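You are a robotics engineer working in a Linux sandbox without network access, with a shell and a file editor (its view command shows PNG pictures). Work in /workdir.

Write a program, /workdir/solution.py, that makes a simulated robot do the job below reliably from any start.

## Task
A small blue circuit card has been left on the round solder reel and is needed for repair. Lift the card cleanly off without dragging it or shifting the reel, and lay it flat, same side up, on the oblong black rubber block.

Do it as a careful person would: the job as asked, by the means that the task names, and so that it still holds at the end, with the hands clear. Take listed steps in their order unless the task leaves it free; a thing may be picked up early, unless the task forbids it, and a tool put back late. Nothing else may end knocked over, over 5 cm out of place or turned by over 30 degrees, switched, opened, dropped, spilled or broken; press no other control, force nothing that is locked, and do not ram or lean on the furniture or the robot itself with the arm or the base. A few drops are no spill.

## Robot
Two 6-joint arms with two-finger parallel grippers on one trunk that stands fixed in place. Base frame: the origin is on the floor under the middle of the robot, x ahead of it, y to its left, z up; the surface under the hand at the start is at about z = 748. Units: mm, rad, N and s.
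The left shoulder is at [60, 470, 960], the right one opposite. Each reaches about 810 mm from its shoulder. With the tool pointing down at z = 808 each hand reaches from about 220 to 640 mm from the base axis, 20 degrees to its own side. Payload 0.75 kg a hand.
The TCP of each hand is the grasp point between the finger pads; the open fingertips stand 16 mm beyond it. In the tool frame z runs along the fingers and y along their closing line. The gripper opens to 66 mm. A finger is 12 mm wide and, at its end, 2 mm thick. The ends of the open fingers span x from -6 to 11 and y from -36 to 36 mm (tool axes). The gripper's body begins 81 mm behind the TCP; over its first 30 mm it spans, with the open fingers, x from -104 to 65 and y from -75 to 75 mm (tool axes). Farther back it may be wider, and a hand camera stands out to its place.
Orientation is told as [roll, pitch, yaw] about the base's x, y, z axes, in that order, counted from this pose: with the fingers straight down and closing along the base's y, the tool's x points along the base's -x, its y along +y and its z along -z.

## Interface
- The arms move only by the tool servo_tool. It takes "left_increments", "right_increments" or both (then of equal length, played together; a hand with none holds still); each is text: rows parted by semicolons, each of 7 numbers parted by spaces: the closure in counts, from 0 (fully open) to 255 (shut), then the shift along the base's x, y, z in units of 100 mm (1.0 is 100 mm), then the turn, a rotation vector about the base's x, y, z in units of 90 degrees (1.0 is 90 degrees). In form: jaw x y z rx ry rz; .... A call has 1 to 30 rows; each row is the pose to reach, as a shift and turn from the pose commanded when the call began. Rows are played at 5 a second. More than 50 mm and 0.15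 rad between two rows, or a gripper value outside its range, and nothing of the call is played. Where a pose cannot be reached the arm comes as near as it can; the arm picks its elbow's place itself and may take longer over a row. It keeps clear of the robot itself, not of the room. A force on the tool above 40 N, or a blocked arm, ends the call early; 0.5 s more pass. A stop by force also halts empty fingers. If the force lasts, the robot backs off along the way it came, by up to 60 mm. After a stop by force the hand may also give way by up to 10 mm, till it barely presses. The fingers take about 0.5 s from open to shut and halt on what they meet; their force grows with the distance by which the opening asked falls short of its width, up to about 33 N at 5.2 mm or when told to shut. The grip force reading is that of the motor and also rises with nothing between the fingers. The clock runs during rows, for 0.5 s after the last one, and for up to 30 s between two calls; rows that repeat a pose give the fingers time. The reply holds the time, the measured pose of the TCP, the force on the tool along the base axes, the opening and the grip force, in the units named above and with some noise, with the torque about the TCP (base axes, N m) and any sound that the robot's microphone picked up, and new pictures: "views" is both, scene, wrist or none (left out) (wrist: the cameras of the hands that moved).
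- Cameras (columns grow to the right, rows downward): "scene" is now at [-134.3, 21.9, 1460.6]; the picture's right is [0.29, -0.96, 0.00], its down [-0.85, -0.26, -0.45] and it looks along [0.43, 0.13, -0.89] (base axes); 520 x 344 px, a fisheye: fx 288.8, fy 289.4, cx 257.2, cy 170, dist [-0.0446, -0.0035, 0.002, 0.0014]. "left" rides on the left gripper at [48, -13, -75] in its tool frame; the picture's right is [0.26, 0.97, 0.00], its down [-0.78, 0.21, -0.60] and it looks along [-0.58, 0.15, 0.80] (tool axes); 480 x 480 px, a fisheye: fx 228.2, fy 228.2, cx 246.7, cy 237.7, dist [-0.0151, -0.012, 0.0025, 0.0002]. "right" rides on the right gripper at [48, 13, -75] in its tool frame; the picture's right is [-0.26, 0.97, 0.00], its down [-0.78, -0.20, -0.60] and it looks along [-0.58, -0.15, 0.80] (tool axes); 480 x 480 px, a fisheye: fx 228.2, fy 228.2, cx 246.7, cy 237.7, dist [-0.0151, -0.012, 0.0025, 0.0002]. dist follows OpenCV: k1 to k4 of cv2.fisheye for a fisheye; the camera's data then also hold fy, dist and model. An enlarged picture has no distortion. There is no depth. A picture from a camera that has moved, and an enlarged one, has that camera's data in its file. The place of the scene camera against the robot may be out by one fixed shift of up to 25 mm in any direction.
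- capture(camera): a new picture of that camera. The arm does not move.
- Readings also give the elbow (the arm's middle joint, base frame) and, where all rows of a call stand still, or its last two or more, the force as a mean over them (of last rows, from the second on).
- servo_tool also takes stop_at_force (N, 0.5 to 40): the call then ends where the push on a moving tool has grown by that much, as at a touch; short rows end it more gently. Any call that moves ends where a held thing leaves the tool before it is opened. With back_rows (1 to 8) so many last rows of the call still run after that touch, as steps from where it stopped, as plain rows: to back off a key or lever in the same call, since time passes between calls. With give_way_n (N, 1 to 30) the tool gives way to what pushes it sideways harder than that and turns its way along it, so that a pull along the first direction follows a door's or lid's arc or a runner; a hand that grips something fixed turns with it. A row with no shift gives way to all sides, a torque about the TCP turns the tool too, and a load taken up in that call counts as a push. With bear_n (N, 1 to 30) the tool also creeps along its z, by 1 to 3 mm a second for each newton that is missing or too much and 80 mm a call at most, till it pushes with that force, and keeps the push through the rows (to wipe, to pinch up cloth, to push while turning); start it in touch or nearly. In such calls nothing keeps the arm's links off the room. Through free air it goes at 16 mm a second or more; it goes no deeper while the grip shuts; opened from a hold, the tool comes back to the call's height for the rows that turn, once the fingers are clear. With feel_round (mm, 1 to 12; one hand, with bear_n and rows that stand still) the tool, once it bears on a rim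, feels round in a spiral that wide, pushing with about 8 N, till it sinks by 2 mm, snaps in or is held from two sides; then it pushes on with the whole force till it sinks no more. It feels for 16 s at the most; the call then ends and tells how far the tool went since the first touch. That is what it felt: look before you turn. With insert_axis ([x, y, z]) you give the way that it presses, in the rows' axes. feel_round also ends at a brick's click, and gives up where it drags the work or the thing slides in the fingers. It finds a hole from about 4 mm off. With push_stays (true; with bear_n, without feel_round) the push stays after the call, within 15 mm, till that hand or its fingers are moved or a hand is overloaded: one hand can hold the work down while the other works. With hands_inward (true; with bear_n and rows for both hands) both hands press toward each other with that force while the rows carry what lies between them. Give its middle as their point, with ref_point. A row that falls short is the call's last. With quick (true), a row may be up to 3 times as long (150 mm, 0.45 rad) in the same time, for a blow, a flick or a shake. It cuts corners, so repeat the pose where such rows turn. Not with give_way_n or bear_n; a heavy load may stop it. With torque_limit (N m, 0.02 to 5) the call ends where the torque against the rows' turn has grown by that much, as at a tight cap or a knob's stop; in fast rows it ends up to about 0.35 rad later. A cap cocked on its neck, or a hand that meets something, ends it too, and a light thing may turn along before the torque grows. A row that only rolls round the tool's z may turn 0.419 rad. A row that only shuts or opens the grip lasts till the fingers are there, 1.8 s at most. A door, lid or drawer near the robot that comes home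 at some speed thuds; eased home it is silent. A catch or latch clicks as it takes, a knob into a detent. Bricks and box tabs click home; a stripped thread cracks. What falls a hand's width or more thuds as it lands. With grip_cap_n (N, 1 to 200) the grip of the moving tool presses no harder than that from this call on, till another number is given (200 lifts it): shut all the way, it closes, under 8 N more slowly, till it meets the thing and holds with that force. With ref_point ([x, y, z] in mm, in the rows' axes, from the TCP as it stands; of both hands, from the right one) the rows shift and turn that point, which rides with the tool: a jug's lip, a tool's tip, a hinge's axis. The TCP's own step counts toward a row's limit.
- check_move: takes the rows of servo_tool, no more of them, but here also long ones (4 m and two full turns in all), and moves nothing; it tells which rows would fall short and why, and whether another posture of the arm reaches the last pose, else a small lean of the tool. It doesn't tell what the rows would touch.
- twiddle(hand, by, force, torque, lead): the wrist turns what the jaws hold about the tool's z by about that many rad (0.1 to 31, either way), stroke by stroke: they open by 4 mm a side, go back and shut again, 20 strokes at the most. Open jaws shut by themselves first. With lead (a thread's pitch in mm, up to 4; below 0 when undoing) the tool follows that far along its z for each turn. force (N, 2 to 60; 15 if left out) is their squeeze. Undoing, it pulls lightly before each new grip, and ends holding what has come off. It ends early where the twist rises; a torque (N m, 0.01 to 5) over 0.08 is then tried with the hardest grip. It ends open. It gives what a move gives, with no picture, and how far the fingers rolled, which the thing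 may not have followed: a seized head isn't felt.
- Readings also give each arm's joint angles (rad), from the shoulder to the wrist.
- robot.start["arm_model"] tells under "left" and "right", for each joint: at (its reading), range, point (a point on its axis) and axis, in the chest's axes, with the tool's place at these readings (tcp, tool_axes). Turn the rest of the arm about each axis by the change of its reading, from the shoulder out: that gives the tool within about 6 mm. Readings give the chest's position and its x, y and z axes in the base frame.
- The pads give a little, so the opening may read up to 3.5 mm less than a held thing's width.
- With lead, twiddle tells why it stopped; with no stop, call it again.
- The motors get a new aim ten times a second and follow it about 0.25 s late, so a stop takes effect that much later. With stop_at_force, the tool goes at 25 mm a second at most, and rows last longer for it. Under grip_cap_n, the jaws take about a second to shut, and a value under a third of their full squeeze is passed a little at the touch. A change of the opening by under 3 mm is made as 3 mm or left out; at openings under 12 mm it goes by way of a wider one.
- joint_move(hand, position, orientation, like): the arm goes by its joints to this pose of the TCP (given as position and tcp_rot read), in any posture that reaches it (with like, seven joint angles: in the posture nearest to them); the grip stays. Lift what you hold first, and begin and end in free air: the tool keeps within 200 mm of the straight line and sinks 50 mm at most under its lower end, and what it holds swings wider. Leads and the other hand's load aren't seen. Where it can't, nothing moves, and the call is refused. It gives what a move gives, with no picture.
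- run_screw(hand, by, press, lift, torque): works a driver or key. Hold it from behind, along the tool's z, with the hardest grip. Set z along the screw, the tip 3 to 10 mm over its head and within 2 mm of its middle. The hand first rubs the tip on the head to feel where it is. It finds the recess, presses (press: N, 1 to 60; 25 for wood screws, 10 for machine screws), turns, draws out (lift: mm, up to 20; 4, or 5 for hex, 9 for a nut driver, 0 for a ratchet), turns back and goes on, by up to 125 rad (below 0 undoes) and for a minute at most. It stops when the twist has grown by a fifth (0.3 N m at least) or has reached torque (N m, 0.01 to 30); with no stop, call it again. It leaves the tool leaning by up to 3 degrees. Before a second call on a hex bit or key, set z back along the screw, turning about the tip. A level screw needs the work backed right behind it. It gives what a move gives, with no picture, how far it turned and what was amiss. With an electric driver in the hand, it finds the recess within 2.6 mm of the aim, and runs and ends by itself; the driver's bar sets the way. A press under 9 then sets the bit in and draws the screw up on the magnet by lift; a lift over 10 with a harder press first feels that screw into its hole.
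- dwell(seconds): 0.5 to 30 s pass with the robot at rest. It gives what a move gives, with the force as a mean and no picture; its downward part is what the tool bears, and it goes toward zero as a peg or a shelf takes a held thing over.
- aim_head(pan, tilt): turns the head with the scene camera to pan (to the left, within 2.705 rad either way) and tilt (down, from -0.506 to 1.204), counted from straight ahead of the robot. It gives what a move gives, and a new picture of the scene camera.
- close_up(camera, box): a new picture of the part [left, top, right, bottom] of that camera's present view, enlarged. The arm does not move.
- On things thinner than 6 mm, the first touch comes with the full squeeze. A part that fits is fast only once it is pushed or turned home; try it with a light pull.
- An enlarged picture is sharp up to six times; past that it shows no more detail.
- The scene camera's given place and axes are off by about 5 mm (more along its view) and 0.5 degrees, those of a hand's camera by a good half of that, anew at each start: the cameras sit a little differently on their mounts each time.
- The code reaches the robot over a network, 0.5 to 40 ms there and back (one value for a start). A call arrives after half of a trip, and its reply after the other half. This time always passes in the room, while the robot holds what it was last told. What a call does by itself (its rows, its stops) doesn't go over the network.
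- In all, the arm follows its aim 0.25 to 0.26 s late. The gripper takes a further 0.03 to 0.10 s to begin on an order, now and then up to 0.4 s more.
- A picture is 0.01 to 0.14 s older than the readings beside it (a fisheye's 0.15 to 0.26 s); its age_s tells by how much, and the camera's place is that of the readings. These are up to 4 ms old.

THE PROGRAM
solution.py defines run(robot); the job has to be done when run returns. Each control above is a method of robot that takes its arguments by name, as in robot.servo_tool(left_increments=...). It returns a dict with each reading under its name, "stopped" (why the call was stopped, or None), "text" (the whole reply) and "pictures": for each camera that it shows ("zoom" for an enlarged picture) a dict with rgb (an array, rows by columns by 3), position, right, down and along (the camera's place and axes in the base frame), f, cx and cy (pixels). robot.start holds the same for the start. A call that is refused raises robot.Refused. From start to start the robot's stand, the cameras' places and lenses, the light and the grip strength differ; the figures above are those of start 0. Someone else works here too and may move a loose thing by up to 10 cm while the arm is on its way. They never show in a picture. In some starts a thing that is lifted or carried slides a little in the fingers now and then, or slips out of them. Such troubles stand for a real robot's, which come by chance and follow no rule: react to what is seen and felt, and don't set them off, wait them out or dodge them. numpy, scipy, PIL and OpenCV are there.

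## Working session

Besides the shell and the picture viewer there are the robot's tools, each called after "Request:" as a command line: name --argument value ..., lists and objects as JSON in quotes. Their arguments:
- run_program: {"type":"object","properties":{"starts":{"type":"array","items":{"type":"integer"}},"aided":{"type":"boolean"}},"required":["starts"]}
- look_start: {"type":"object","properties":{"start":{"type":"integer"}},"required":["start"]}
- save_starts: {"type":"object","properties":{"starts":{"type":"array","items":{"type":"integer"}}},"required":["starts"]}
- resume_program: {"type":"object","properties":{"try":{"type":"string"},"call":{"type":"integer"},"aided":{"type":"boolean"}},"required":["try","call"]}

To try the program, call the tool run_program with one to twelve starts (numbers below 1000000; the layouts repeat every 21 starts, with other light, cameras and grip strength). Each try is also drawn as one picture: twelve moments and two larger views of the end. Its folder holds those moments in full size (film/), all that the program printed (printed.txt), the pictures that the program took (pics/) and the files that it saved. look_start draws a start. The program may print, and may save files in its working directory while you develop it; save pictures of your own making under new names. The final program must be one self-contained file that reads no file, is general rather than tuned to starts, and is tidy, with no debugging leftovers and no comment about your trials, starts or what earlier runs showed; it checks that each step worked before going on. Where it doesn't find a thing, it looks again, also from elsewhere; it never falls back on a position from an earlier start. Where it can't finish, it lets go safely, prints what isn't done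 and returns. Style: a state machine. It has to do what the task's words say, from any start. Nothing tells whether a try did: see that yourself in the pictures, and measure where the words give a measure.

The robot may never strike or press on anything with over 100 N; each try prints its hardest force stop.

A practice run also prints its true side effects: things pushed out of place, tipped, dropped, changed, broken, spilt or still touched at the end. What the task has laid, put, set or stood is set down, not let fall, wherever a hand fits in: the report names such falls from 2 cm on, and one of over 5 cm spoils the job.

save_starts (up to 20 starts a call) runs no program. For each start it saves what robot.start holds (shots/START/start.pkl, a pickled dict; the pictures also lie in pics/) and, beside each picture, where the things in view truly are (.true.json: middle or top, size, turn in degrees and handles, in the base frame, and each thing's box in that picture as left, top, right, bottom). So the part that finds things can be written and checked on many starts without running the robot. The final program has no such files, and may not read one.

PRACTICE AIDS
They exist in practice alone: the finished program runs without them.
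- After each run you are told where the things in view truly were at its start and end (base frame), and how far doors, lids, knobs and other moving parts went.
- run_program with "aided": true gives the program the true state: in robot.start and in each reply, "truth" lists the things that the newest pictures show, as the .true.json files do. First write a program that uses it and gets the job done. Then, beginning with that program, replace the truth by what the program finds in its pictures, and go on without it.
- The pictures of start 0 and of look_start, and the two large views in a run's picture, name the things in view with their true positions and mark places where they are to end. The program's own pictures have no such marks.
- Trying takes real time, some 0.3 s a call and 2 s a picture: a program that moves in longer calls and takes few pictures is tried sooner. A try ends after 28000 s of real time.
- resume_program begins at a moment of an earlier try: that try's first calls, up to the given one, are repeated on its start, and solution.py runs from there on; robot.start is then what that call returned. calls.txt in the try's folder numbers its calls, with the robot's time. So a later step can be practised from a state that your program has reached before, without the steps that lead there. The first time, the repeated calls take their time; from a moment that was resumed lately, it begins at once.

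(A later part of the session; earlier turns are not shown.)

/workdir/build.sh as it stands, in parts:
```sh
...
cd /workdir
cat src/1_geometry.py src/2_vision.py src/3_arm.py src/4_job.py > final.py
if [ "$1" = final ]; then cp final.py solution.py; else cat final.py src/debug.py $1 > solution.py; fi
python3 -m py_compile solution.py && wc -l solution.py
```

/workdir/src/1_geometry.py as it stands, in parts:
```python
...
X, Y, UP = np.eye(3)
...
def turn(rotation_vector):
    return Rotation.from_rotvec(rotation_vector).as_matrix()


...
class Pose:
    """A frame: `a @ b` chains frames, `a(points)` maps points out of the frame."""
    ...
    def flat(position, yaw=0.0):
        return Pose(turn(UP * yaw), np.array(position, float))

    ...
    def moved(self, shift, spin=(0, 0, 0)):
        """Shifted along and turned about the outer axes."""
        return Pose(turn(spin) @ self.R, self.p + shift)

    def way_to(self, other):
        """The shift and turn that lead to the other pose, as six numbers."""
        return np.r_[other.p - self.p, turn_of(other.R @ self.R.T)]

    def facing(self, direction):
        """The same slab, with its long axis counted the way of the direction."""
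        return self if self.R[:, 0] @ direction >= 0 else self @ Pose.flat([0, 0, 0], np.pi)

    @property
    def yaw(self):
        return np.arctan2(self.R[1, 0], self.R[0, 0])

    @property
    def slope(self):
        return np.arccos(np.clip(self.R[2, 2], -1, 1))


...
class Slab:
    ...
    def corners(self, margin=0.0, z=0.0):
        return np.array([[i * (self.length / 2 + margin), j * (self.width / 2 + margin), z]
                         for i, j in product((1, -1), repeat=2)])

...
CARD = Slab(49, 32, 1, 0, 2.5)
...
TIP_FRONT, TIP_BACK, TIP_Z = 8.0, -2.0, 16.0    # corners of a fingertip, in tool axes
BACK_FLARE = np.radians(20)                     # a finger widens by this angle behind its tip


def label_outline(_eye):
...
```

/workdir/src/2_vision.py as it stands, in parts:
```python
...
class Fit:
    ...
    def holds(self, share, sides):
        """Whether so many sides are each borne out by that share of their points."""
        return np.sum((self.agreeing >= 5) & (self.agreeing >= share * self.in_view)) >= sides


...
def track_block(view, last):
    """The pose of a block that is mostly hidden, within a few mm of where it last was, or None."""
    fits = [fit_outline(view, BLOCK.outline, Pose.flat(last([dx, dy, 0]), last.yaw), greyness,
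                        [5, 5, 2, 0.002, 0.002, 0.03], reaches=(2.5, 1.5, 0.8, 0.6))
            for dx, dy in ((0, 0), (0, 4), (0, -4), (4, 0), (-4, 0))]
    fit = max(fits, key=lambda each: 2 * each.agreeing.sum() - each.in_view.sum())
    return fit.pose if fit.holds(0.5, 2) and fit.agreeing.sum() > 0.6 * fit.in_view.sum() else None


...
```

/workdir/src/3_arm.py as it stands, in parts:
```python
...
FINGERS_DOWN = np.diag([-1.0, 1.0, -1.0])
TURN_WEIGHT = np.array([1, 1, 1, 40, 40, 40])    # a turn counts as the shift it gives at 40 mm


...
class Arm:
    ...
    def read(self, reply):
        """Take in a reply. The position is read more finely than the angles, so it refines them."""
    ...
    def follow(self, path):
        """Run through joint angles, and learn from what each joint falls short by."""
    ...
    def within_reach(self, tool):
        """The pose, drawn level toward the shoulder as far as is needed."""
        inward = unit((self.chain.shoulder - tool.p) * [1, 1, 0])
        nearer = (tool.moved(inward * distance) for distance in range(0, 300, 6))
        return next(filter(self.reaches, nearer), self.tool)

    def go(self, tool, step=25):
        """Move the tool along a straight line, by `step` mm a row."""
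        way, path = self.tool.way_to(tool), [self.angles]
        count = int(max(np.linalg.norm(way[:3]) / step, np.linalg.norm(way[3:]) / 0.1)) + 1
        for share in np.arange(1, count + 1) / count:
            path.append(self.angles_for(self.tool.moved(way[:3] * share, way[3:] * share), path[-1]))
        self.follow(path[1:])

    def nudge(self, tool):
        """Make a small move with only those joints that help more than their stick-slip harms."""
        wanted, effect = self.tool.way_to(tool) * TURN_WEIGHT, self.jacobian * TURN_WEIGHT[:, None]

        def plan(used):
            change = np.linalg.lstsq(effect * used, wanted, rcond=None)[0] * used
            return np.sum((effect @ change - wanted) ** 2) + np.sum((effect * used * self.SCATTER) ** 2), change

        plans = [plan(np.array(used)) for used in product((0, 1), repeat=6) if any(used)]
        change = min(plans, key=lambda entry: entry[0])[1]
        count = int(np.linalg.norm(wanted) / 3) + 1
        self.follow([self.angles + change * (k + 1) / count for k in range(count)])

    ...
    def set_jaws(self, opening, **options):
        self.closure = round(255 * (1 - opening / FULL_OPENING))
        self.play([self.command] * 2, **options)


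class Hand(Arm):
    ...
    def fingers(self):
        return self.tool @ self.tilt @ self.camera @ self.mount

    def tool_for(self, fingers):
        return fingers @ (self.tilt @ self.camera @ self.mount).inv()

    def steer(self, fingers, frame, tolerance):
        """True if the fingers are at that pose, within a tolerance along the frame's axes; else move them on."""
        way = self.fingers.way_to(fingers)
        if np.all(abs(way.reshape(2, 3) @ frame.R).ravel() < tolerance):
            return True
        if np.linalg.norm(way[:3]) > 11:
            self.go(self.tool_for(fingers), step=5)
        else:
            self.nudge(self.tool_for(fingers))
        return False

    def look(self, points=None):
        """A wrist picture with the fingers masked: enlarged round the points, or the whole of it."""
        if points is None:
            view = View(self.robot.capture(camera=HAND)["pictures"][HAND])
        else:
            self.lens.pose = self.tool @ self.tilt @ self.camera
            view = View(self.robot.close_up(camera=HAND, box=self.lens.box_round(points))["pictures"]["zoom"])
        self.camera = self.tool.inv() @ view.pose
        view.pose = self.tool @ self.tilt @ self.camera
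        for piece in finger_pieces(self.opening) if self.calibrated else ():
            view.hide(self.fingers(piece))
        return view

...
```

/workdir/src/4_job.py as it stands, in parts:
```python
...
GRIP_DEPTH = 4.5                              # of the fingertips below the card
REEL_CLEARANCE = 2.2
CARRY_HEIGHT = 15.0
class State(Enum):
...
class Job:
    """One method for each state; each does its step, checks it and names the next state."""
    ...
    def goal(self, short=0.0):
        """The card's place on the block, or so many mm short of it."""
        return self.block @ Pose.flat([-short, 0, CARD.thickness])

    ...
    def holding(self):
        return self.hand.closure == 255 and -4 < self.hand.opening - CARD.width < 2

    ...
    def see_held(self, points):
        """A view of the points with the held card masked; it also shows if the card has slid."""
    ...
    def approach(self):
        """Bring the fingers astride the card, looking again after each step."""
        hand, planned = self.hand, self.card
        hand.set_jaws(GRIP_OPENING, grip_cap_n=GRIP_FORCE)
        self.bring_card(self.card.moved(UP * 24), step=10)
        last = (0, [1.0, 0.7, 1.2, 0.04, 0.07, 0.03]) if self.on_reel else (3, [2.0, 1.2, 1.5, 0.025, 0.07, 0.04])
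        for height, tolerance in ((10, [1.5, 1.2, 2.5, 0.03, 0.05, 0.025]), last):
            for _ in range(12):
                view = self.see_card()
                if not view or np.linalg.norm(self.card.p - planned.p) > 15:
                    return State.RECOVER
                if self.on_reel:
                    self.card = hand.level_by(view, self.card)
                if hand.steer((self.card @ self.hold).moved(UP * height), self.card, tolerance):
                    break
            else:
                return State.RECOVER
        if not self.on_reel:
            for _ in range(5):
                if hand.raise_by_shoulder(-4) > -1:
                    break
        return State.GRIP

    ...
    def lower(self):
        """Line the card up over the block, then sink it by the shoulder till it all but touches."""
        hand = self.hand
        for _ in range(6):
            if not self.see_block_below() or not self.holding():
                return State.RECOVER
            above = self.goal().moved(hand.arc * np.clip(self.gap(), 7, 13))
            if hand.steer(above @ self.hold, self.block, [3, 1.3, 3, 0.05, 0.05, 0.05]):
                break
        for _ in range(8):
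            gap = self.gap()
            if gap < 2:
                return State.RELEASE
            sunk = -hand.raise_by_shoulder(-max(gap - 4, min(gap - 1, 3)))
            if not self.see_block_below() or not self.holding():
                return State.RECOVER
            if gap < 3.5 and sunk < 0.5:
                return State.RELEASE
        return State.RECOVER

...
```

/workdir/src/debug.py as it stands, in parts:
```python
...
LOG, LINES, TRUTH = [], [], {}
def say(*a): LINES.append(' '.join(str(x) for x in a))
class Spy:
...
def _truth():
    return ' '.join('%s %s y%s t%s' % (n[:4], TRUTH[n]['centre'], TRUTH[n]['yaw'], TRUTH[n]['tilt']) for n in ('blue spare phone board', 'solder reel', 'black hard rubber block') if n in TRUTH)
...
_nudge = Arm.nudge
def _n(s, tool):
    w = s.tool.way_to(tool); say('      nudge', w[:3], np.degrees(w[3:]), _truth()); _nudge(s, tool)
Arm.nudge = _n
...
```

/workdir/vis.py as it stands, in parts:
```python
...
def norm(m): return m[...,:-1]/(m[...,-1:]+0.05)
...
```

View /workdir/v/a.png

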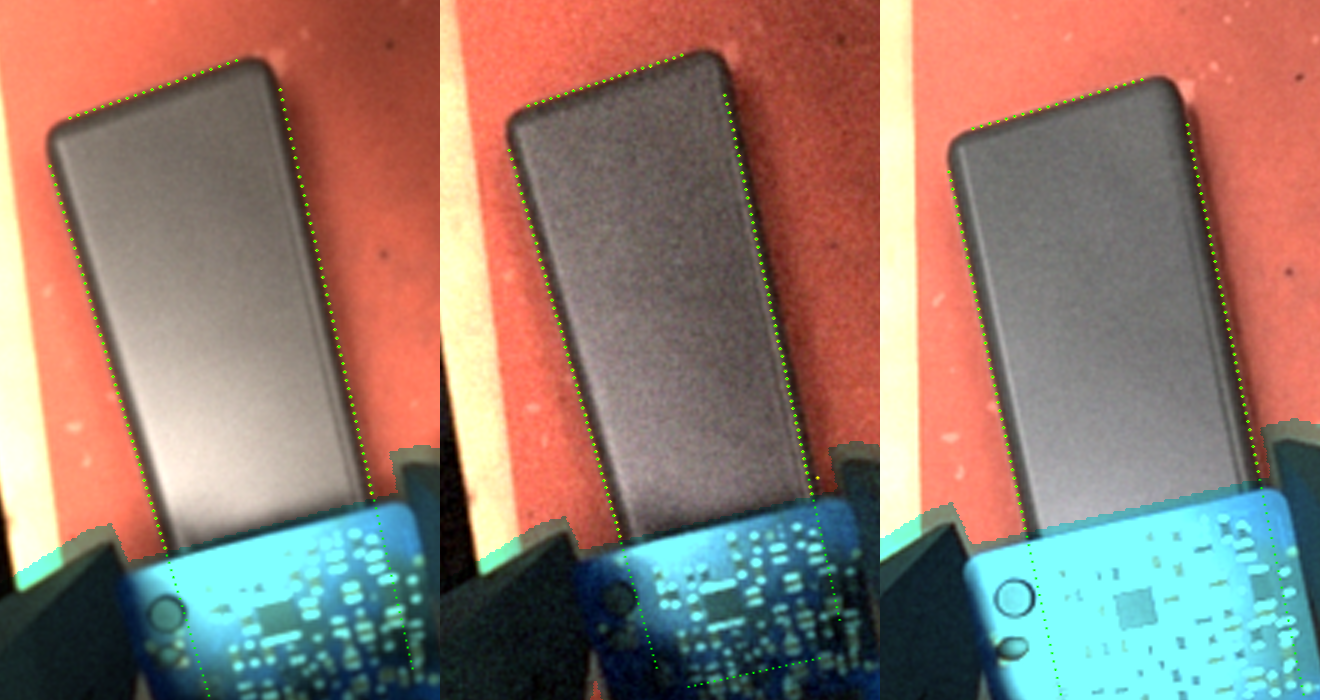

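```bash
cd /workdir && cp -r src src_v2 && python3 - <<'E'
import re
def sub(f,a,b):
    s=open(f).read(); assert s.count(a)==1,(f,a,s.count(a)); open(f,'w').write(s.replace(a,b))
sub('src/2_vision.py','''    return fit.pose if fit.holds(0.5, 2) and fit.agreeing.sum() > 0.6 * fit.in_view.sum() else None
''','''    if not fit.holds(0.5, 2) or fit.agreeing.sum() < 0.6 * fit.in_view.sum():
        return None
    if fit.agreeing[:2].min() >= 5:
        return fit.pose
    sight = fit.pose.p - view.pose.p    # with an end hidden, its size tells little of its height
    return fit.pose.moved(sight * (last.p[2] - fit.pose.p[2]) / sight[2])
''')
sub('src/1_geometry.py','''# a finger widens by this angle behind its tip
''','''# a finger widens by this angle behind its tip
BACK_EDGE = Pose(turn(Y * BACK_FLARE), np.array([TIP_BACK, 0, TIP_Z]))
''')
s=open('src/3_arm.py').read()
a=s.index('    def nudge('); b=s.index('    @property\n    def arc')
s=s[:a]+'''    def nudge(self, way, gauge):
        """Make a small move with the fewest joints that will do, since each adds its stick-slip.

        The gauge turns a way into shares of what may be left of it.
        """
        wanted, effect = gauge @ way, gauge @ self.jacobian

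        def plan(used):
            change = np.linalg.lstsq(effect * used, wanted, rcond=None)[0] * used
            left = effect @ change - wanted
            return abs(left).max() > 0.7, left @ left + np.sum((effect * used * self.SCATTER) ** 2), change

        plans = [plan(np.array(used)) for used in product((0, 1), repeat=6) if any(used)]
        change = min(plans, key=lambda entry: entry[:2])[2]
        count = int(np.linalg.norm(way[:3]) / 3) + 1
        self.follow([self.angles + change * (k + 1) / count for k in range(count)])

'''+s[b:]
a=s.index('    def steer('); b=s.index('    def look(')
s=s[:a]+'''    def steer(self, fingers, frame, tolerance):
        """True if the fingers are at that pose, within a tolerance taken in the frame; else move them on."""
        way = self.tool.way_to(self.tool_for(fingers))
        lever = np.eye(6)
        lever[:3, 3:] = np.cross(np.eye(3), frame.p - fingers.p).T
        gauge = np.kron(np.eye(2), frame.R.T) @ lever / np.array(tolerance)[:, None]
        if abs(gauge @ way).max() < 1:
            return True
        if np.linalg.norm(way[:3]) > 11:
            self.go(self.tool_for(fingers), step=5)
        else:
            self.nudge(way, gauge)
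        return False

'''+s[b:]
s=s.replace("TURN_WEIGHT = np.array([1, 1, 1, 40, 40, 40])    # a turn counts as the shift it gives at 40 mm\n","")
open('src/3_arm.py','w').write(s)
sub('src/4_job.py','''        last = (0, [1.0, 0.7, 1.2, 0.04, 0.07, 0.03]) if self.on_reel else (3, [2.0, 1.2, 1.5, 0.025, 0.07, 0.04])
        for height, tolerance in ((10, [1.5, 1.2, 2.5, 0.03, 0.05, 0.025]), last):''','''        last = (0, [1.1, 0.7, 1.9, 0.03, 0.06, 0.03]) if self.on_reel else (3, [2.0, 1.2, 2.5, 0.03, 0.06, 0.03])
        for height, tolerance in ((10, [1.5, 1.2, 2.5, 0.025, 0.04, 0.025]), last):''')
sub('src/4_job.py','''                if hand.steer((self.card @ self.hold).moved(UP * height), self.card, tolerance):''','''                fingers = (self.card @ self.hold).moved(UP * height)
                if hand.steer(fingers, fingers @ BACK_EDGE, tolerance):''')
sub('src/4_job.py','hand.steer(above @ self.hold, self.block, [3, 1.3, 3, 0.05, 0.05, 0.05])','hand.steer(above @ self.hold, above, [3, 1.3, 3, 0.04, 0.04, 0.05])')
sub('src/4_job.py','REEL_CLEARANCE = 2.2','REEL_CLEARANCE = 2.5')
sub('src/debug.py','''def _n(s, tool):
    w = s.tool.way_to(tool); say('      nudge', w[:3], np.degrees(w[3:]), _truth()); _nudge(s, tool)''','''def _n(s, w, g):
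    say('      nudge', w[:3], np.degrees(w[3:]), 'shares', g @ w, _truth()); _nudge(s, w, g)''')
E
cat > src/exp3.py <<'E'

def drive(job, state, until):
    job.visits = Counter({State.VERIFY: 1, State.SURVEY: job.visits[State.SURVEY]})
    while state not in until:
        job.visits[state] += 1
        if job.visits[state] > 3: return State.GIVE_UP
        try: state = getattr(job, state.name.lower())()
        except (Halted, job.robot.Refused) as reason:
            say('HALT', reason); state = State.RECOVER
    return state
def snap(): return {n: np.array(t['centre']) for n, t in TRUTH.items() if 'centre' in t}
def run(robot):
    CN = 'blue spare phone board'
    rng = np.random.default_rng(int(abs(robot.start['right_position'][0] * 1000 + robot.start['left_position'][1] * 10)))
    res = []
    try:
        job = Job(Spy(robot)); hand = job.hand
        st = drive(job, State.SURVEY, (State.CARRY, State.GIVE_UP))
        home = Pose.flat(job.reel + [-7, 8, 16], job.card.yaw - 0.2); goal = job.goal
        so = goal(80); so.p[2] = home.p[2]
        P = [home, so, goal(35).moved(UP * 20), goal().moved(UP * 13)]
        for k in range(5):
            u = rng.uniform(0.1, 2.6); i = int(u); w = P[i].way_to(P[i + 1]) * (u - i); at = P[i].moved(w[:3], w[3:])
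            hand.go(hand.within_reach(hand.tool_for(at.moved(UP * (home.p[2] - at.p[2])) @ job.hold)), 15)
            hand.go(hand.within_reach(hand.tool_for(at @ job.hold)), 15)
            job.see_held(at(CARD.corners(22)))
            if not job.holding(): res.append('lost on the way'); break
            hand.set_jaws(40); hand.look(job.card(CARD.corners(50))); t = dict(TRUTH[CN]); before = snap(); n0 = len(LOG); t0 = hand.reply['t']
            say('DROP', k, 'u %.2f' % u, t)
            st = drive(job, State.RECOVER, (State.FIND_BLOCK, State.GIVE_UP))
            hand.look(); after = snap()
            res.append('drop %d u%.1f call %d at %s y%s t%s -> %s %ds moved %s' % (k, u, n0 - 1, (t['centre'] - before['solder reel'] * [1, 1, 0]), t['yaw'], t['tilt'], st.name, hand.reply['t'] - t0,
                {n[-12:]: round(float(np.linalg.norm(after[n] - before[n]))) for n in before if n != CN and np.linalg.norm(after[n] - before[n]) > 2.5}))
            if st is State.GIVE_UP: break
    except Exception:
        say(traceback.format_exc()); print(traceback.format_exc()[-600:])
    finally:
        open('res.txt', 'w').write('\n'.join(res) + '\n')
        open('trace.txt', 'w').write('\n'.join(LINES) + '\n')
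        pickle.dump(LOG, open('log.pkl', 'wb'))
E
./build.sh src/exp3.py
```

```text
1130 solution.py
```

Request:
run_program --starts '[0,1,3,4,6,7]' --aided true

```text
start 0: the program ran to its end; ended at 261 s after 205 calls; force stops 0; side effects: spare board is still touched; picture: runs/019_start0/film.png
truly, at the start (base frame, mm): blue spare phone board middle [478.0, -15.0, 788.0], turned -92.0 degrees; black hard rubber block middle [385.0, 75.0, 766.0], turned -80.0 degrees; solder reel middle [487.0, -24.0, 775.0], turned -90.0 degrees; zoom knob middle [395.0, 265.0, 947.0], turned to 60.0 degrees (shut 0.0, open 240.0); microscope head middle [426.0, 260.0, 939.0], slid to -0.5 (shut -20.0, open 30.0); ring lamp dial middle [378.0, 267.0, 866.0], turned to 0.0 degrees (shut 0.0, open 180.0); gold screwdriver middle [423.0, -139.0, 767.0], turned -9.0 degrees; small phone display middle [394.0, -128.0, 761.0], turned -136.0 degrees; syringe plunger middle [450.0, -148.0, 780.0], slid to 0.0 (shut 0.0, open 45.0); steel tweezers leaf middle [373.0, -45.0, 767.0], turned to -0.0 degrees (shut 0.0, open 4.0); steel tweezers middle [380.0, -36.0, 767.0], turned 77.0 degrees; hot-air gun middle [428.0, 139.0, 789.0], turned -61.0 degrees; narrow charging board middle [405.0, -76.0, 762.0], turned -171.0 degrees; grey rubber boot middle [412.0, -158.0, 762.0], turned -115.0 degrees; cream paper strip middle [421.0, -104.0, 760.0], its own corners [[408.0, -99.0, 760.0], [408.0, -109.0, 760.0], [434.0, -109.0, 760.0], [434.0, -99.0, 760.0]], 100% lying open; paper scrap middle [449.0, -128.0, 760.0], its own corners [[433.0, -117.0, 760.0], [431.0, -134.0, 760.0], [465.0, -138.0, 760.0], [467.0, -121.0, 760.0]], 100% lying open
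truly, at the end (base frame, mm): blue spare phone board middle [386.0, 58.0, 801.0], turned -81.0 degrees; black hard rubber block middle [385.0, 75.0, 766.0], turned -80.0 degrees; solder reel middle [479.0, -16.0, 775.0], turned -90.0 degrees; burnt charging port middle [405.0, 22.0, 765.0], turned -88.0 degrees; phone board middle [418.0, 13.0, 764.0], turned -88.0 degrees; red silicone mat middle [450.0, 52.0, 761.0], turned -90.0 degrees; steel tweezers leaf middle [373.0, -45.0, 767.0], turned to -0.0 degrees (shut 0.0, open 4.0); steel tweezers middle [380.0, -36.0, 767.0], turned 81.0 degrees; hot-air gun middle [430.0, 137.0, 789.0], turned -61.0 degrees; small shield can middle [435.0, -66.0, 761.0], turned -90.0 degrees; narrow charging board middle [405.0, -76.0, 762.0], turned -171.0 degrees; scrap microphone board middle [451.0, -78.0, 763.0], turned -162.0 degrees; cream paper strip middle [421.0, -104.0, 760.0], its own corners [[408.0, -99.0, 760.0], [408.0, -109.0, 760.0], [434.0, -109.0, 760.0], [434.0, -99.0, 760.0]], 100% lying open; green wiping cloth middle [475.0, -94.0, 764.0], its own corners [[436.0, -66.0, 762.0], [437.0, -124.0, 763.0], [511.0, -120.0, 768.0], [514.0, -68.0, 768.0]], 93% lying open; small phone display middle [394.0, -128.0, 761.0], turned -136.0 degrees; paper scrap middle [449.0, -128.0, 760.0], its own corners [[433.0, -117.0, 760.0], [431.0, -134.0, 760.0], [465.0, -138.0, 760.0], [467.0, -121.0, 760.0]], 100% lying open
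truly, parts that move: zoom knob turns from 0 (shut) to 240 (open) degrees: 60 at the start, 60 to 60 on the way, 60 at the end; microscope head slides from -20 (shut) to 30 (open) mm: -0.5 at the start, -0.5 to -0.5 on the way, -0.5 at the end; ring lamp dial turns from 0 (shut) to 180 (open) degrees: 0 at the start, 0 to 0 on the way, 0 at the end; syringe plunger slides from 0 (shut) to 45 (open) mm: 0 at the start, 0 to 0 on the way, 0 at the end; steel tweezers leaf turns from 0 (shut) to 4 (open) degrees: -0 at the start, -0 to -0 on the way, -0 at the end

start 1: the program ran to its end; ended at 492 s after 378 calls; force stops 1, the hardest at 40 N; side effects: tweezers was pushed out of place; spare board is still touched; picture: runs/019_start1/film.png
truly, at the start (base frame, mm): blue spare phone board middle [429.0, 34.0, 788.0], turned -92.0 degrees; black hard rubber block middle [335.0, 125.0, 766.0], turned -80.0 degrees; solder reel middle [437.0, 26.0, 775.0], turned -90.0 degrees; zoom knob middle [345.0, 315.0, 947.0], turned to 60.0 degrees (shut 0.0, open 240.0); microscope head middle [376.0, 310.0, 939.0], slid to -0.3 (shut -20.0, open 30.0); ring lamp dial middle [328.0, 317.0, 866.0], turned to 0.0 degrees (shut 0.0, open 180.0); focus knob middle [515.0, 291.0, 863.0], turned to -3.2 degrees (shut -200.0, open 300.0); hot-air gun middle [378.0, 188.0, 789.0], turned -61.0 degrees; syringe plunger middle [400.0, -98.0, 780.0], slid to 0.0 (shut 0.0, open 45.0); gold screwdriver middle [373.0, -89.0, 767.0], turned -9.0 degrees; grey rubber boot middle [362.0, -107.0, 762.0], turned -115.0 degrees; small phone display middle [344.0, -78.0, 761.0], turned -136.0 degrees; cream paper strip middle [371.0, -54.0, 760.0], its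 own corners [[358.0, -49.0, 760.0], [358.0, -59.0, 760.0], [384.0, -59.0, 760.0], [384.0, -49.0, 760.0]], 100% lying open; paper scrap middle [399.0, -78.0, 760.0], its own corners [[383.0, -67.0, 760.0], [381.0, -84.0, 760.0], [415.0, -88.0, 760.0], [417.0, -71.0, 760.0]], 100% lying open; narrow charging board middle [355.0, -26.0, 762.0], turned -171.0 degrees; flux syringe middle [469.0, -103.0, 776.0], turned 175.0 degrees
truly, at the end (base frame, mm): blue spare phone board middle [392.0, 44.0, 793.0], turned -105.0 degrees; black hard rubber block middle [340.0, 128.0, 766.0], turned -77.0 degrees; solder reel middle [441.0, 51.0, 775.0], turned -95.0 degrees; phone board middle [373.0, 68.0, 764.0], turned -89.0 degrees; burnt charging port middle [360.0, 78.0, 765.0], turned -89.0 degrees; small shield can middle [385.0, -15.0, 761.0], turned -90.0 degrees; steel tweezers leaf middle [335.0, 4.0, 768.0], turned to -0.0 degrees (shut 0.0, open 4.0); steel tweezers middle [335.0, 14.0, 763.0], turned 87.0 degrees; scrap microphone board middle [401.0, -28.0, 763.0], turned -162.0 degrees; red silicone mat middle [401.0, 103.0, 761.0], turned -90.0 degrees; narrow charging board middle [355.0, -26.0, 762.0], turned -171.0 degrees; green wiping cloth middle [425.0, -44.0, 764.0], its own corners [[386.0, -16.0, 762.0], [387.0, -74.0, 763.0], [461.0, -71.0, 768.0], [464.0, -18.0, 768.0]], 93% lying open; cream paper strip middle [371.0, -54.0, 760.0], its own corners [[358.0, -49.0, 760.0], [358.0, -59.0, 760.0], [384.0, -59.0, 760.0], [384.0, -49.0, 760.0]], 100% lying open; paper scrap middle [399.0, -78.0, 760.0], its own corners [[383.0, -67.0, 760.0], [381.0, -84.0, 760.0], [415.0, -88.0, 760.0], [417.0, -71.0, 760.0]], 100% lying open; stubby blue screwdriver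 middle [516.0, 20.0, 764.0], turned 38.0 degrees; small phone display middle [344.0, -78.0, 761.0], turned -136.0 degrees
truly, parts that move: zoom knob turns from 0 (shut) to 240 (open) degrees: 60 at the start, 60 to 60 on the way, 60 at the end; microscope head slides from -20 (shut) to 30 (open) mm: -0.3 at the start, -0.3 to -0.3 on the way, -0.3 at the end; ring lamp dial turns from 0 (shut) to 180 (open) degrees: 0 at the start, 0 to 0 on the way, 0 at the end; focus knob turns from -200 (shut) to 300 (open) degrees: -3.2 at the start, -3.2 to -3.2 on the way, -3.2 at the end; syringe plunger slides from 0 (shut) to 45 (open) mm: 0 at the start, 0 to 0 on the way, 0 at the end; steel tweezers leaf turns from 0 (shut) to 4 (open) degrees: -0 at the start, -0 to -0 on the way, -0 at the end

start 3: the program ran to its end; ended at 306 s after 234 calls; force stops 0; side effects: board was pushed out of place; board is still touched; spare board is still touched; picture: runs/019_start3/film.png
truly, at the start (base frame, mm): blue spare phone board middle [480.0, -16.0, 788.0], turned -92.0 degrees; black hard rubber block middle [385.0, 75.0, 766.0], turned -80.0 degrees; solder reel middle [487.0, -24.0, 775.0], turned -90.0 degrees; zoom knob middle [395.0, 265.0, 947.0], turned to 60.0 degrees (shut 0.0, open 240.0); microscope head middle [426.0, 260.0, 939.0], slid to -0.3 (shut -20.0, open 30.0); ring lamp dial middle [378.0, 267.0, 866.0], turned to 0.0 degrees (shut 0.0, open 180.0); hot-air gun middle [428.0, 139.0, 789.0], turned -61.0 degrees; focus knob middle [565.0, 241.0, 863.0], turned to -3.2 degrees (shut -200.0, open 300.0); steel tweezers leaf middle [373.0, -45.0, 767.0], turned to -0.0 degrees (shut 0.0, open 4.0); lid middle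 [426.0, 327.0, 787.0], turned -90.0 degrees; steel tweezers middle [380.0, -36.0, 767.0], turned 77.0 degrees; white coded backlight module middle [409.0, 298.0, 761.0], turned -98.0 degrees; red silicone mat middle [450.0, 52.0, 761.0], turned -90.0 degrees; small phone display middle [394.0, -128.0, 761.0], turned -136.0 degrees; phone board middle [421.0, 14.0, 764.0], turned -89.0 degrees; narrow charging board middle [405.0, -76.0, 762.0], turned -171.0 degrees
truly, at the end (base frame, mm): blue spare phone board middle [391.0, 27.0, 805.0], turned -80.0 degrees; black hard rubber block middle [385.0, 75.0, 766.0], turned -80.0 degrees; solder reel middle [477.0, -15.0, 775.0], turned -90.0 degrees; phone board middle [388.0, 46.0, 804.0], turned -80.0 degrees; burnt charging port middle [374.0, 53.0, 806.0], turned -80.0 degrees; steel tweezers middle [380.0, -36.0, 767.0], turned 81.0 degrees; steel tweezers leaf middle [373.0, -45.0, 767.0], turned to -0.0 degrees (shut 0.0, open 4.0); red silicone mat middle [450.0, 52.0, 761.0], turned -90.0 degrees; small shield can middle [435.0, -66.0, 761.0], turned -90.0 degrees; narrow charging board middle [405.0, -76.0, 762.0], turned -171.0 degrees; scrap microphone board middle [451.0, -78.0, 763.0], turned -162.0 degrees; cream paper strip middle [421.0, -104.0, 760.0], its own corners [[408.0, -99.0, 760.0], [408.0, -109.0, 760.0], [434.0, -109.0, 760.0], [434.0, -99.0, 760.0]], 100% lying open; hot-air gun middle [430.0, 137.0, 789.0], turned -61.0 degrees; green wiping cloth middle [475.0, -94.0, 764.0], its own corners [[436.0, -66.0, 762.0], [437.0, -124.0, 763.0], [511.0, -121.0, 768.0], [514.0, -68.0, 768.0]], 93% lying open; small phone display middle [394.0, -128.0, 761.0], turned -136.0 degrees; gold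 screwdriver middle [423.0, -139.0, 767.0], turned -9.0 degrees
truly, parts that move: zoom knob turns from 0 (shut) to 240 (open) degrees: 60 at the start, 60 to 60 on the way, 60 at the end; microscope head slides from -20 (shut) to 30 (open) mm: -0.3 at the start, -0.3 to -0.3 on the way, -0.3 at the end; ring lamp dial turns from 0 (shut) to 180 (open) degrees: 0 at the start, 0 to 0 on the way, 0 at the end; focus knob turns from -200 (shut) to 300 (open) degrees: -3.2 at the start, -3.2 to -3.2 on the way, -3.2 at the end; steel tweezers leaf turns from 0 (shut) to 4 (open) degrees: -0 at the start, -0 to -0 on the way, -0 at the end; syringe plunger slides from 0 (shut) to 45 (open) mm: 0 at the start, 0 to 0 on the way, 0 at the end

start 4: the program ran to its end; ended at 320 s after 252 calls; force stops 0; side effects: spare board is still touched; picture: runs/019_start4/film.png
truly, at the start (base frame, mm): blue spare phone board middle [429.0, 34.0, 788.0], turned -92.0 degrees; black hard rubber block middle [335.0, 125.0, 766.0], turned -80.0 degrees; solder reel middle [437.0, 26.0, 775.0], turned -90.0 degrees; microscope head middle [375.0, 310.0, 939.0], slid to -0.3 (shut -20.0, open 30.0); zoom knob middle [345.0, 315.0, 947.0], turned to 60.0 degrees (shut 0.0, open 240.0); ring lamp dial middle [328.0, 317.0, 866.0], turned to 0.0 degrees (shut 0.0, open 180.0); syringe plunger middle [400.0, -98.0, 780.0], slid to 0.0 (shut 0.0, open 45.0); gold screwdriver middle [373.0, -89.0, 767.0], turned -9.0 degrees; small phone display middle [344.0, -78.0, 761.0], turned -136.0 degrees; narrow charging board middle [355.0, -26.0, 762.0], turned -171.0 degrees; steel tweezers middle [330.0, 14.0, 767.0], turned 77.0 degrees; cream paper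 strip middle [371.0, -54.0, 760.0], its own corners [[358.0, -49.0, 760.0], [358.0, -59.0, 760.0], [384.0, -59.0, 760.0], [384.0, -49.0, 760.0]], 100% lying open; steel tweezers leaf middle [323.0, 5.0, 767.0], turned to -0.0 degrees (shut 0.0, open 4.0); grey rubber boot middle [362.0, -107.0, 762.0], turned -115.0 degrees; scrap microphone board middle [401.0, -28.0, 763.0], turned -162.0 degrees; small shield can middle [385.0, -15.0, 761.0], turned -90.0 degrees
truly, at the end (base frame, mm): blue spare phone board middle [333.0, 104.0, 802.0], turned -80.0 degrees; black hard rubber block middle [331.0, 125.0, 766.0], turned -82.0 degrees; solder reel middle [417.0, 45.0, 775.0], turned -90.0 degrees; burnt charging port middle [354.0, 73.0, 765.0], turned -89.0 degrees; phone board middle [366.0, 63.0, 764.0], turned -89.0 degrees; red silicone mat middle [399.0, 102.0, 761.0], turned -90.0 degrees; steel tweezers leaf middle [321.0, 6.0, 767.0], turned to -0.0 degrees (shut 0.0, open 4.0); steel tweezers middle [329.0, 14.0, 767.0], turned 74.0 degrees; hot-air gun middle [383.0, 181.0, 790.0], turned -60.0 degrees; small shield can middle [385.0, -15.0, 761.0], turned -90.0 degrees; narrow charging board middle [355.0, -26.0, 762.0], turned -171.0 degrees; scrap microphone board middle [401.0, -28.0, 763.0], turned -162.0 degrees; cream paper strip middle [371.0, -54.0, 760.0], its own corners [[358.0, -49.0, 760.0], [358.0, -59.0, 760.0], [384.0, -59.0, 760.0], [384.0, -49.0, 760.0]], 100% lying open; green wiping cloth middle [425.0, -44.0, 764.0], its own corners [[386.0, -16.0, 762.0], [387.0, -74.0, 763.0], [461.0, -70.0, 768.0], [464.0, -18.0, 768.0]], 93% lying open; small phone display middle [344.0, -78.0, 761.0], turned -136.0 degrees; gold screwdriver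 middle [373.0, -89.0, 767.0], turned -9.0 degrees
truly, parts that move: microscope head slides from -20 (shut) to 30 (open) mm: -0.3 at the start, -0.3 to -0.3 on the way, -0.3 at the end; zoom knob turns from 0 (shut) to 240 (open) degrees: 60 at the start, 60 to 60 on the way, 60 at the end; ring lamp dial turns from 0 (shut) to 180 (open) degrees: 0 at the start, 0 to 0 on the way, 0 at the end; syringe plunger slides from 0 (shut) to 45 (open) mm: 0 at the start, 0 to 0 on the way, 0 at the end; steel tweezers leaf turns from 0 (shut) to 4 (open) degrees: -0 at the start, -0 to -0 on the way, -0 at the end; focus knob turns from -200 (shut) to 300 (open) degrees: -3.2 at the start, -3.2 to -3.2 on the way, -3.2 at the end

start 6: the program ran to its end; ended at 263 s after 214 calls; force stops 0; side effects: none; picture: runs/019_start6/film.png
truly, at the start (base frame, mm): blue spare phone board middle [480.0, -16.0, 788.0], turned -92.0 degrees; black hard rubber block middle [385.0, 75.0, 766.0], turned -80.0 degrees; solder reel middle [487.0, -24.0, 775.0], turned -90.0 degrees; zoom knob middle [395.0, 265.0, 947.0], turned to 60.0 degrees (shut 0.0, open 240.0); microscope head middle [426.0, 260.0, 939.0], slid to -0.3 (shut -20.0, open 30.0); ring lamp dial middle [378.0, 267.0, 866.0], turned to 0.0 degrees (shut 0.0, open 180.0); hot-air gun middle [428.0, 139.0, 789.0], turned -61.0 degrees; red silicone mat middle [450.0, 52.0, 761.0], turned -90.0 degrees; phone board middle [421.0, 14.0, 764.0], turned -89.0 degrees; focus knob middle [565.0, 241.0, 863.0], turned to -3.2 degrees (shut -200.0, open 300.0); steel tweezers leaf middle [373.0, -45.0, 767.0], turned to -0.0 degrees (shut 0.0, open 4.0); steel tweezers middle [380.0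, -36.0, 767.0], turned 77.0 degrees; white coded backlight module middle [409.0, 298.0, 761.0], turned -98.0 degrees; lid middle [426.0, 327.0, 787.0], turned -90.0 degrees; green tip cleaner tin middle [426.0, 327.0, 781.0], turned -90.0 degrees; small phone display middle [394.0, -128.0, 761.0], turned -136.0 degrees
truly, at the end (base frame, mm): blue spare phone board middle [448.0, -8.0, 777.0], turned -91.0 degrees; black hard rubber block middle [384.0, 75.0, 766.0], turned -81.0 degrees; solder reel middle [478.0, -16.0, 775.0], turned -91.0 degrees; phone board middle [417.0, 11.0, 764.0], turned -87.0 degrees; burnt charging port middle [404.0, 20.0, 765.0], turned -87.0 degrees; steel tweezers middle [380.0, -36.0, 767.0], turned 77.0 degrees; steel tweezers leaf middle [373.0, -44.0, 767.0], turned to -0.0 degrees (shut 0.0, open 4.0); red silicone mat middle [450.0, 52.0, 761.0], turned -90.0 degrees; small shield can middle [435.0, -66.0, 761.0], turned -90.0 degrees; narrow charging board middle [405.0, -76.0, 762.0], turned -171.0 degrees; scrap microphone board middle [451.0, -78.0, 763.0], turned -162.0 degrees; cream paper strip middle [421.0, -104.0, 760.0], its own corners [[408.0, -99.0, 760.0], [408.0, -109.0, 760.0], [434.0, -109.0, 760.0], [434.0, -99.0, 760.0]], 100% lying open; green wiping cloth middle [475.0, -94.0, 764.0], its own corners [[436.0, -66.0, 762.0], [437.0, -124.0, 763.0], [511.0, -121.0, 768.0], [514.0, -68.0, 768.0]], 93% lying open; small phone display middle [394.0, -128.0, 761.0], turned -136.0 degrees; paper scrap middle [449.0, -128.0, 760.0], its own corners [[433.0, -117.0, 760.0], [431.0, -134.0, 760.0], [465.0, -138.0, 760.0], [467.0, -121.0, 760.0]], 100% lying open; black wire offcut middle [450.0, -128.0, 761.0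], turned -96.0 degrees
truly, parts that move: zoom knob turns from 0 (shut) to 240 (open) degrees: 60 at the start, 60 to 60 on the way, 60 at the end; microscope head slides from -20 (shut) to 30 (open) mm: -0.3 at the start, -0.3 to -0.3 on the way, -0.3 at the end; ring lamp dial turns from 0 (shut) to 180 (open) degrees: 0 at the start, 0 to 0 on the way, 0 at the end; focus knob turns from -200 (shut) to 300 (open) degrees: -3.2 at the start, -3.2 to -3.2 on the way, -3.2 at the end; steel tweezers leaf turns from 0 (shut) to 4 (open) degrees: -0 at the start, -0 to -0 on the way, -0 at the end; syringe plunger slides from 0 (shut) to 45 (open) mm: 0 at the start, 0 to 0 on the way, 0 at the end

start 7: the program ran to its end; ended at 78 s after 68 calls; force stops 0; side effects: none; picture: runs/019_start7/film.png
truly, at the start (base frame, mm): blue spare phone board middle [430.0, 34.0, 788.0], turned -92.0 degrees; black hard rubber block middle [335.0, 125.0, 766.0], turned -80.0 degrees; solder reel middle [437.0, 26.0, 775.0], turned -90.0 degrees; zoom knob middle [345.0, 315.0, 947.0], turned to 60.0 degrees (shut 0.0, open 240.0); microscope head middle [376.0, 310.0, 939.0], slid to -0.3 (shut -20.0, open 30.0); ring lamp dial middle [328.0, 317.0, 866.0], turned to 0.0 degrees (shut 0.0, open 180.0); focus knob middle [515.0, 291.0, 863.0], turned to -3.2 degrees (shut -200.0, open 300.0); steel tweezers leaf middle [323.0, 5.0, 767.0], turned to -0.0 degrees (shut 0.0, open 4.0); steel tweezers middle [330.0, 14.0, 767.0], turned 77.0 degrees; microscope middle [425.0, 399.0, 895.0], turned -98.0 degrees; narrow charging board middle [355.0, -26.0, 762.0], turned -171.0 degrees; small phone display middle [344.0, -78.0, 761.0], turned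 -136.0 degrees; gold screwdriver middle [373.0, -89.0, 767.0], turned -9.0 degrees; syringe plunger middle [400.0, -98.0, 780.0], slid to 0.0 (shut 0.0, open 45.0); cream paper strip middle [371.0, -54.0, 760.0], its own corners [[358.0, -49.0, 760.0], [358.0, -59.0, 760.0], [384.0, -59.0, 760.0], [384.0, -49.0, 760.0]], 100% lying open; small shield can middle [385.0, -15.0, 761.0], turned -90.0 degrees
truly, at the end (base frame, mm): blue spare phone board middle [397.0, 38.0, 765.0], turned -87.0 degrees; black hard rubber block middle [335.0, 125.0, 766.0], turned -80.0 degrees; solder reel middle [437.0, 26.0, 775.0], turned -90.0 degrees; zoom knob middle [345.0, 315.0, 947.0], turned to 60.0 degrees (shut 0.0, open 240.0); microscope head middle [376.0, 310.0, 939.0], slid to -0.3 (shut -20.0, open 30.0); ring lamp dial middle [328.0, 317.0, 866.0], turned to 0.0 degrees (shut 0.0, open 180.0); focus knob middle [515.0, 291.0, 863.0], turned to -3.2 degrees (shut -200.0, open 300.0); microscope middle [425.0, 399.0, 895.0], turned -98.0 degrees; lid middle [376.0, 377.0, 787.0], turned -90.0 degrees; hot-air gun middle [379.0, 188.0, 789.0], turned -61.0 degrees; syringe plunger middle [400.0, -98.0, 780.0], slid to 0.0 (shut 0.0, open 45.0); steel tweezers middle [330.0, 14.0, 767.0], turned 77.0 degrees; gold screwdriver middle [373.0, -89.0, 767.0], turned -9.0 degrees; steel tweezers leaf middle [323.0, 5.0, 767.0], turned to -0.0 degrees (shut 0.0, open 4.0); scrap microphone board middle [401.0, -28.0, 763.0], turned -162.0 degrees; small shield can middle [385.0, -15.0, 761.0], turned -90.0 degrees
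truly, parts that move: zoom knob turns from 0 (shut) to 240 (open) degrees: 60 at the start, 60 to 60 on the way, 60 at the end; microscope head slides from -20 (shut) to 30 (open) mm: -0.3 at the start, -0.3 to -0.3 on the way, -0.3 at the end; ring lamp dial turns from 0 (shut) to 180 (open) degrees: 0 at the start, 0 to 0 on the way, 0 at the end; focus knob turns from -200 (shut) to 300 (open) degrees: -3.2 at the start, -3.2 to -3.2 on the way, -3.2 at the end; steel tweezers leaf turns from 0 (shut) to 4 (open) degrees: -0 at the start, -0 to -0 on the way, -0 at the end; syringe plunger slides from 0 (shut) to 45 (open) mm: 0 at the start, 0 to 0 on the way, 0 at the end
```

```bash
cd /workdir && for d in runs/019_*; do echo $d; cat $d/res.txt; grep -E '^[A-Z_]+$|^DROP' $d/trace.txt | cut -c1-2 | tr '\n' ' '; echo; done
```

```text
runs/019_start0
drop 0 u1.7 call 36 at [-94.0  51.0 772.0] y-80.0 t1 -> FIND_BLOCK 39s moved {'solder reel': 3, 'phone board': 3, 'harging port': 3}
drop 1 u0.8 call 70 at [-71.0  19.0 767.0] y-82.0 t2 -> FIND_BLOCK 42s moved {}
drop 2 u1.5 call 108 at [-87.0  37.0 772.0] y-80.0 t11 -> FIND_BLOCK 37s moved {}
drop 3 u1.5 call 141 at [-89.0  38.0 772.0] y-80.0 t0 -> FIND_BLOCK 39s moved {'solder reel': 3}
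drop 4 u2.5 call 176 at [-92.0  76.0 772.0] y-80.0 t0 -> FIND_BLOCK 40s moved {'solder reel': 3}
SU FI ME AP GR LI FI DR RE FI ME AP GR LI DR RE FI ME AP GR LI DR RE FI ME AP GR LI DR RE FI ME AP GR LI DR RE FI ME AP GR LI 
runs/019_start1
drop 0 u2.0 call 38 at [-90.0  66.0 772.0] y-81.0 t0 -> FIND_BLOCK 179s moved {'rubber block': 3, 'solder reel': 4}
drop 1 u1.6 call 176 at [-83.0  43.0 772.0] y-80.0 t1 -> FIND_BLOCK 38s moved {'solder reel': 3}
drop 2 u0.9 call 210 at [-69.0  13.0 767.0] y-95.0 t6 -> FIND_BLOCK 72s moved {'solder reel': 4, 'eel tweezers': 5, 'weezers leaf': 11}
drop 3 u2.3 call 269 at [-83.0  69.0 773.0] y-81.0 t7 -> FIND_BLOCK 39s moved {}
drop 4 u0.3 call 304 at [-37.0   6.0 765.0] y-104.0 t175 -> FIND_BLOCK 95s moved {'rubber block': 3, 'solder reel': 21, 'phone board': 4, 'harging port': 5}
SU FI ME AP GR LI FI DR RE FI ME AP RE FI ME AP RE FI ME AP GR LI DR RE FI ME AP GR LI DR RE FI ME AP GR RE FI ME AP GR LI DR RE FI ME AP GR LI DR RE FI ME AP RE FI ME AP GR LI 
runs/019_start3
drop 0 u0.7 call 40 at [-69.0  20.0 767.0] y-82.0 t7 -> FIND_BLOCK 39s moved {'phone board': 3, 'harging port': 3}
drop 1 u1.2 call 74 at [-88.0  26.0 770.0] y-81.0 t10 -> FIND_BLOCK 52s moved {'solder reel': 4, 'phone board': 6}
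drop 2 u0.8 call 118 at [-70.0  16.0 767.0] y-82.0 t7 -> FIND_BLOCK 37s moved {'phone board': 29, 'harging port': 29}
drop 3 u1.6 call 153 at [-87.0  43.0 774.0] y-81.0 t6 -> FIND_BLOCK 64s moved {'solder reel': 4, 'phone board': 31, 'harging port': 31}
drop 4 u1.7 call 204 at [-87.0  44.0 774.0] y-80.0 t6 -> FIND_BLOCK 43s moved {'solder reel': 4, 'phone board': 31, 'harging port': 31}
SU FI ME AP GR LI FI DR RE FI ME AP GR LI DR RE FI ME AP GR LI DR RE FI ME AP GR LI DR RE FI ME AP RE FI ME AP GR LI DR RE FI ME AP GR LI 
runs/019_start4
drop 0 u2.1 call 42 at [-102.0   70.0  772.0] y-80.0 t0 -> FIND_BLOCK 44s moved {'rubber block': 3, 'solder reel': 3}
drop 1 u2.5 call 80 at [-105.0   84.0  772.0] y-79.0 t0 -> FIND_BLOCK 40s moved {'rubber block': 3, 'solder reel': 4}
drop 2 u1.0 call 114 at [-83.0  20.0 770.0] y-81.0 t10 -> FIND_BLOCK 76s moved {'solder reel': 6, 'phone board': 4, 'harging port': 4}
drop 3 u2.1 call 181 at [-94.0  61.0 772.0] y-79.0 t0 -> FIND_BLOCK 46s moved {'solder reel': 8}
drop 4 u2.3 call 220 at [-89.0  63.0 772.0] y-79.0 t0 -> FIND_BLOCK 44s moved {'solder reel': 6, 'hot-air gun': 3}
SU FI ME AP GR LI FI DR RE FI ME AP GR LI DR RE FI ME AP GR LI DR RE FI ME AP GR LI RE FI ME AP GR LI DR RE FI ME AP GR LI DR RE FI ME AP GR LI 
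runs/019_start6
drop 0 u1.7 call 42 at [-95.0  51.0 772.0] y-80.0 t1 -> FIND_BLOCK 39s moved {'solder reel': 3, 'phone board': 3, 'harging port': 4}
drop 1 u2.4 call 78 at [-97.0  76.0 772.0] y-80.0 t0 -> FIND_BLOCK 41s moved {'solder reel': 6}
drop 2 u1.4 call 113 at [-83.0  30.0 770.0] y-81.0 t10 -> FIND_BLOCK 38s moved {'solder reel': 4}
drop 3 u0.2 call 147 at [-15.0   2.0 788.0] y-89.0 t0 -> GIVE_UP 78s moved {}
SU FI ME AP GR LI FI DR RE FI ME AP GR LI DR RE FI ME AP GR LI DR RE FI ME AP GR LI DR RE FI ME AP RE FI ME RE FI ME AP 
runs/019_start7
drop 0 u0.4 call 38 at [-40.0  12.0 765.0] y-87.0 t3 -> GIVE_UP 32s moved {}
SU FI ME AP GR LI FI DR RE FI SU FI FI SU 
```

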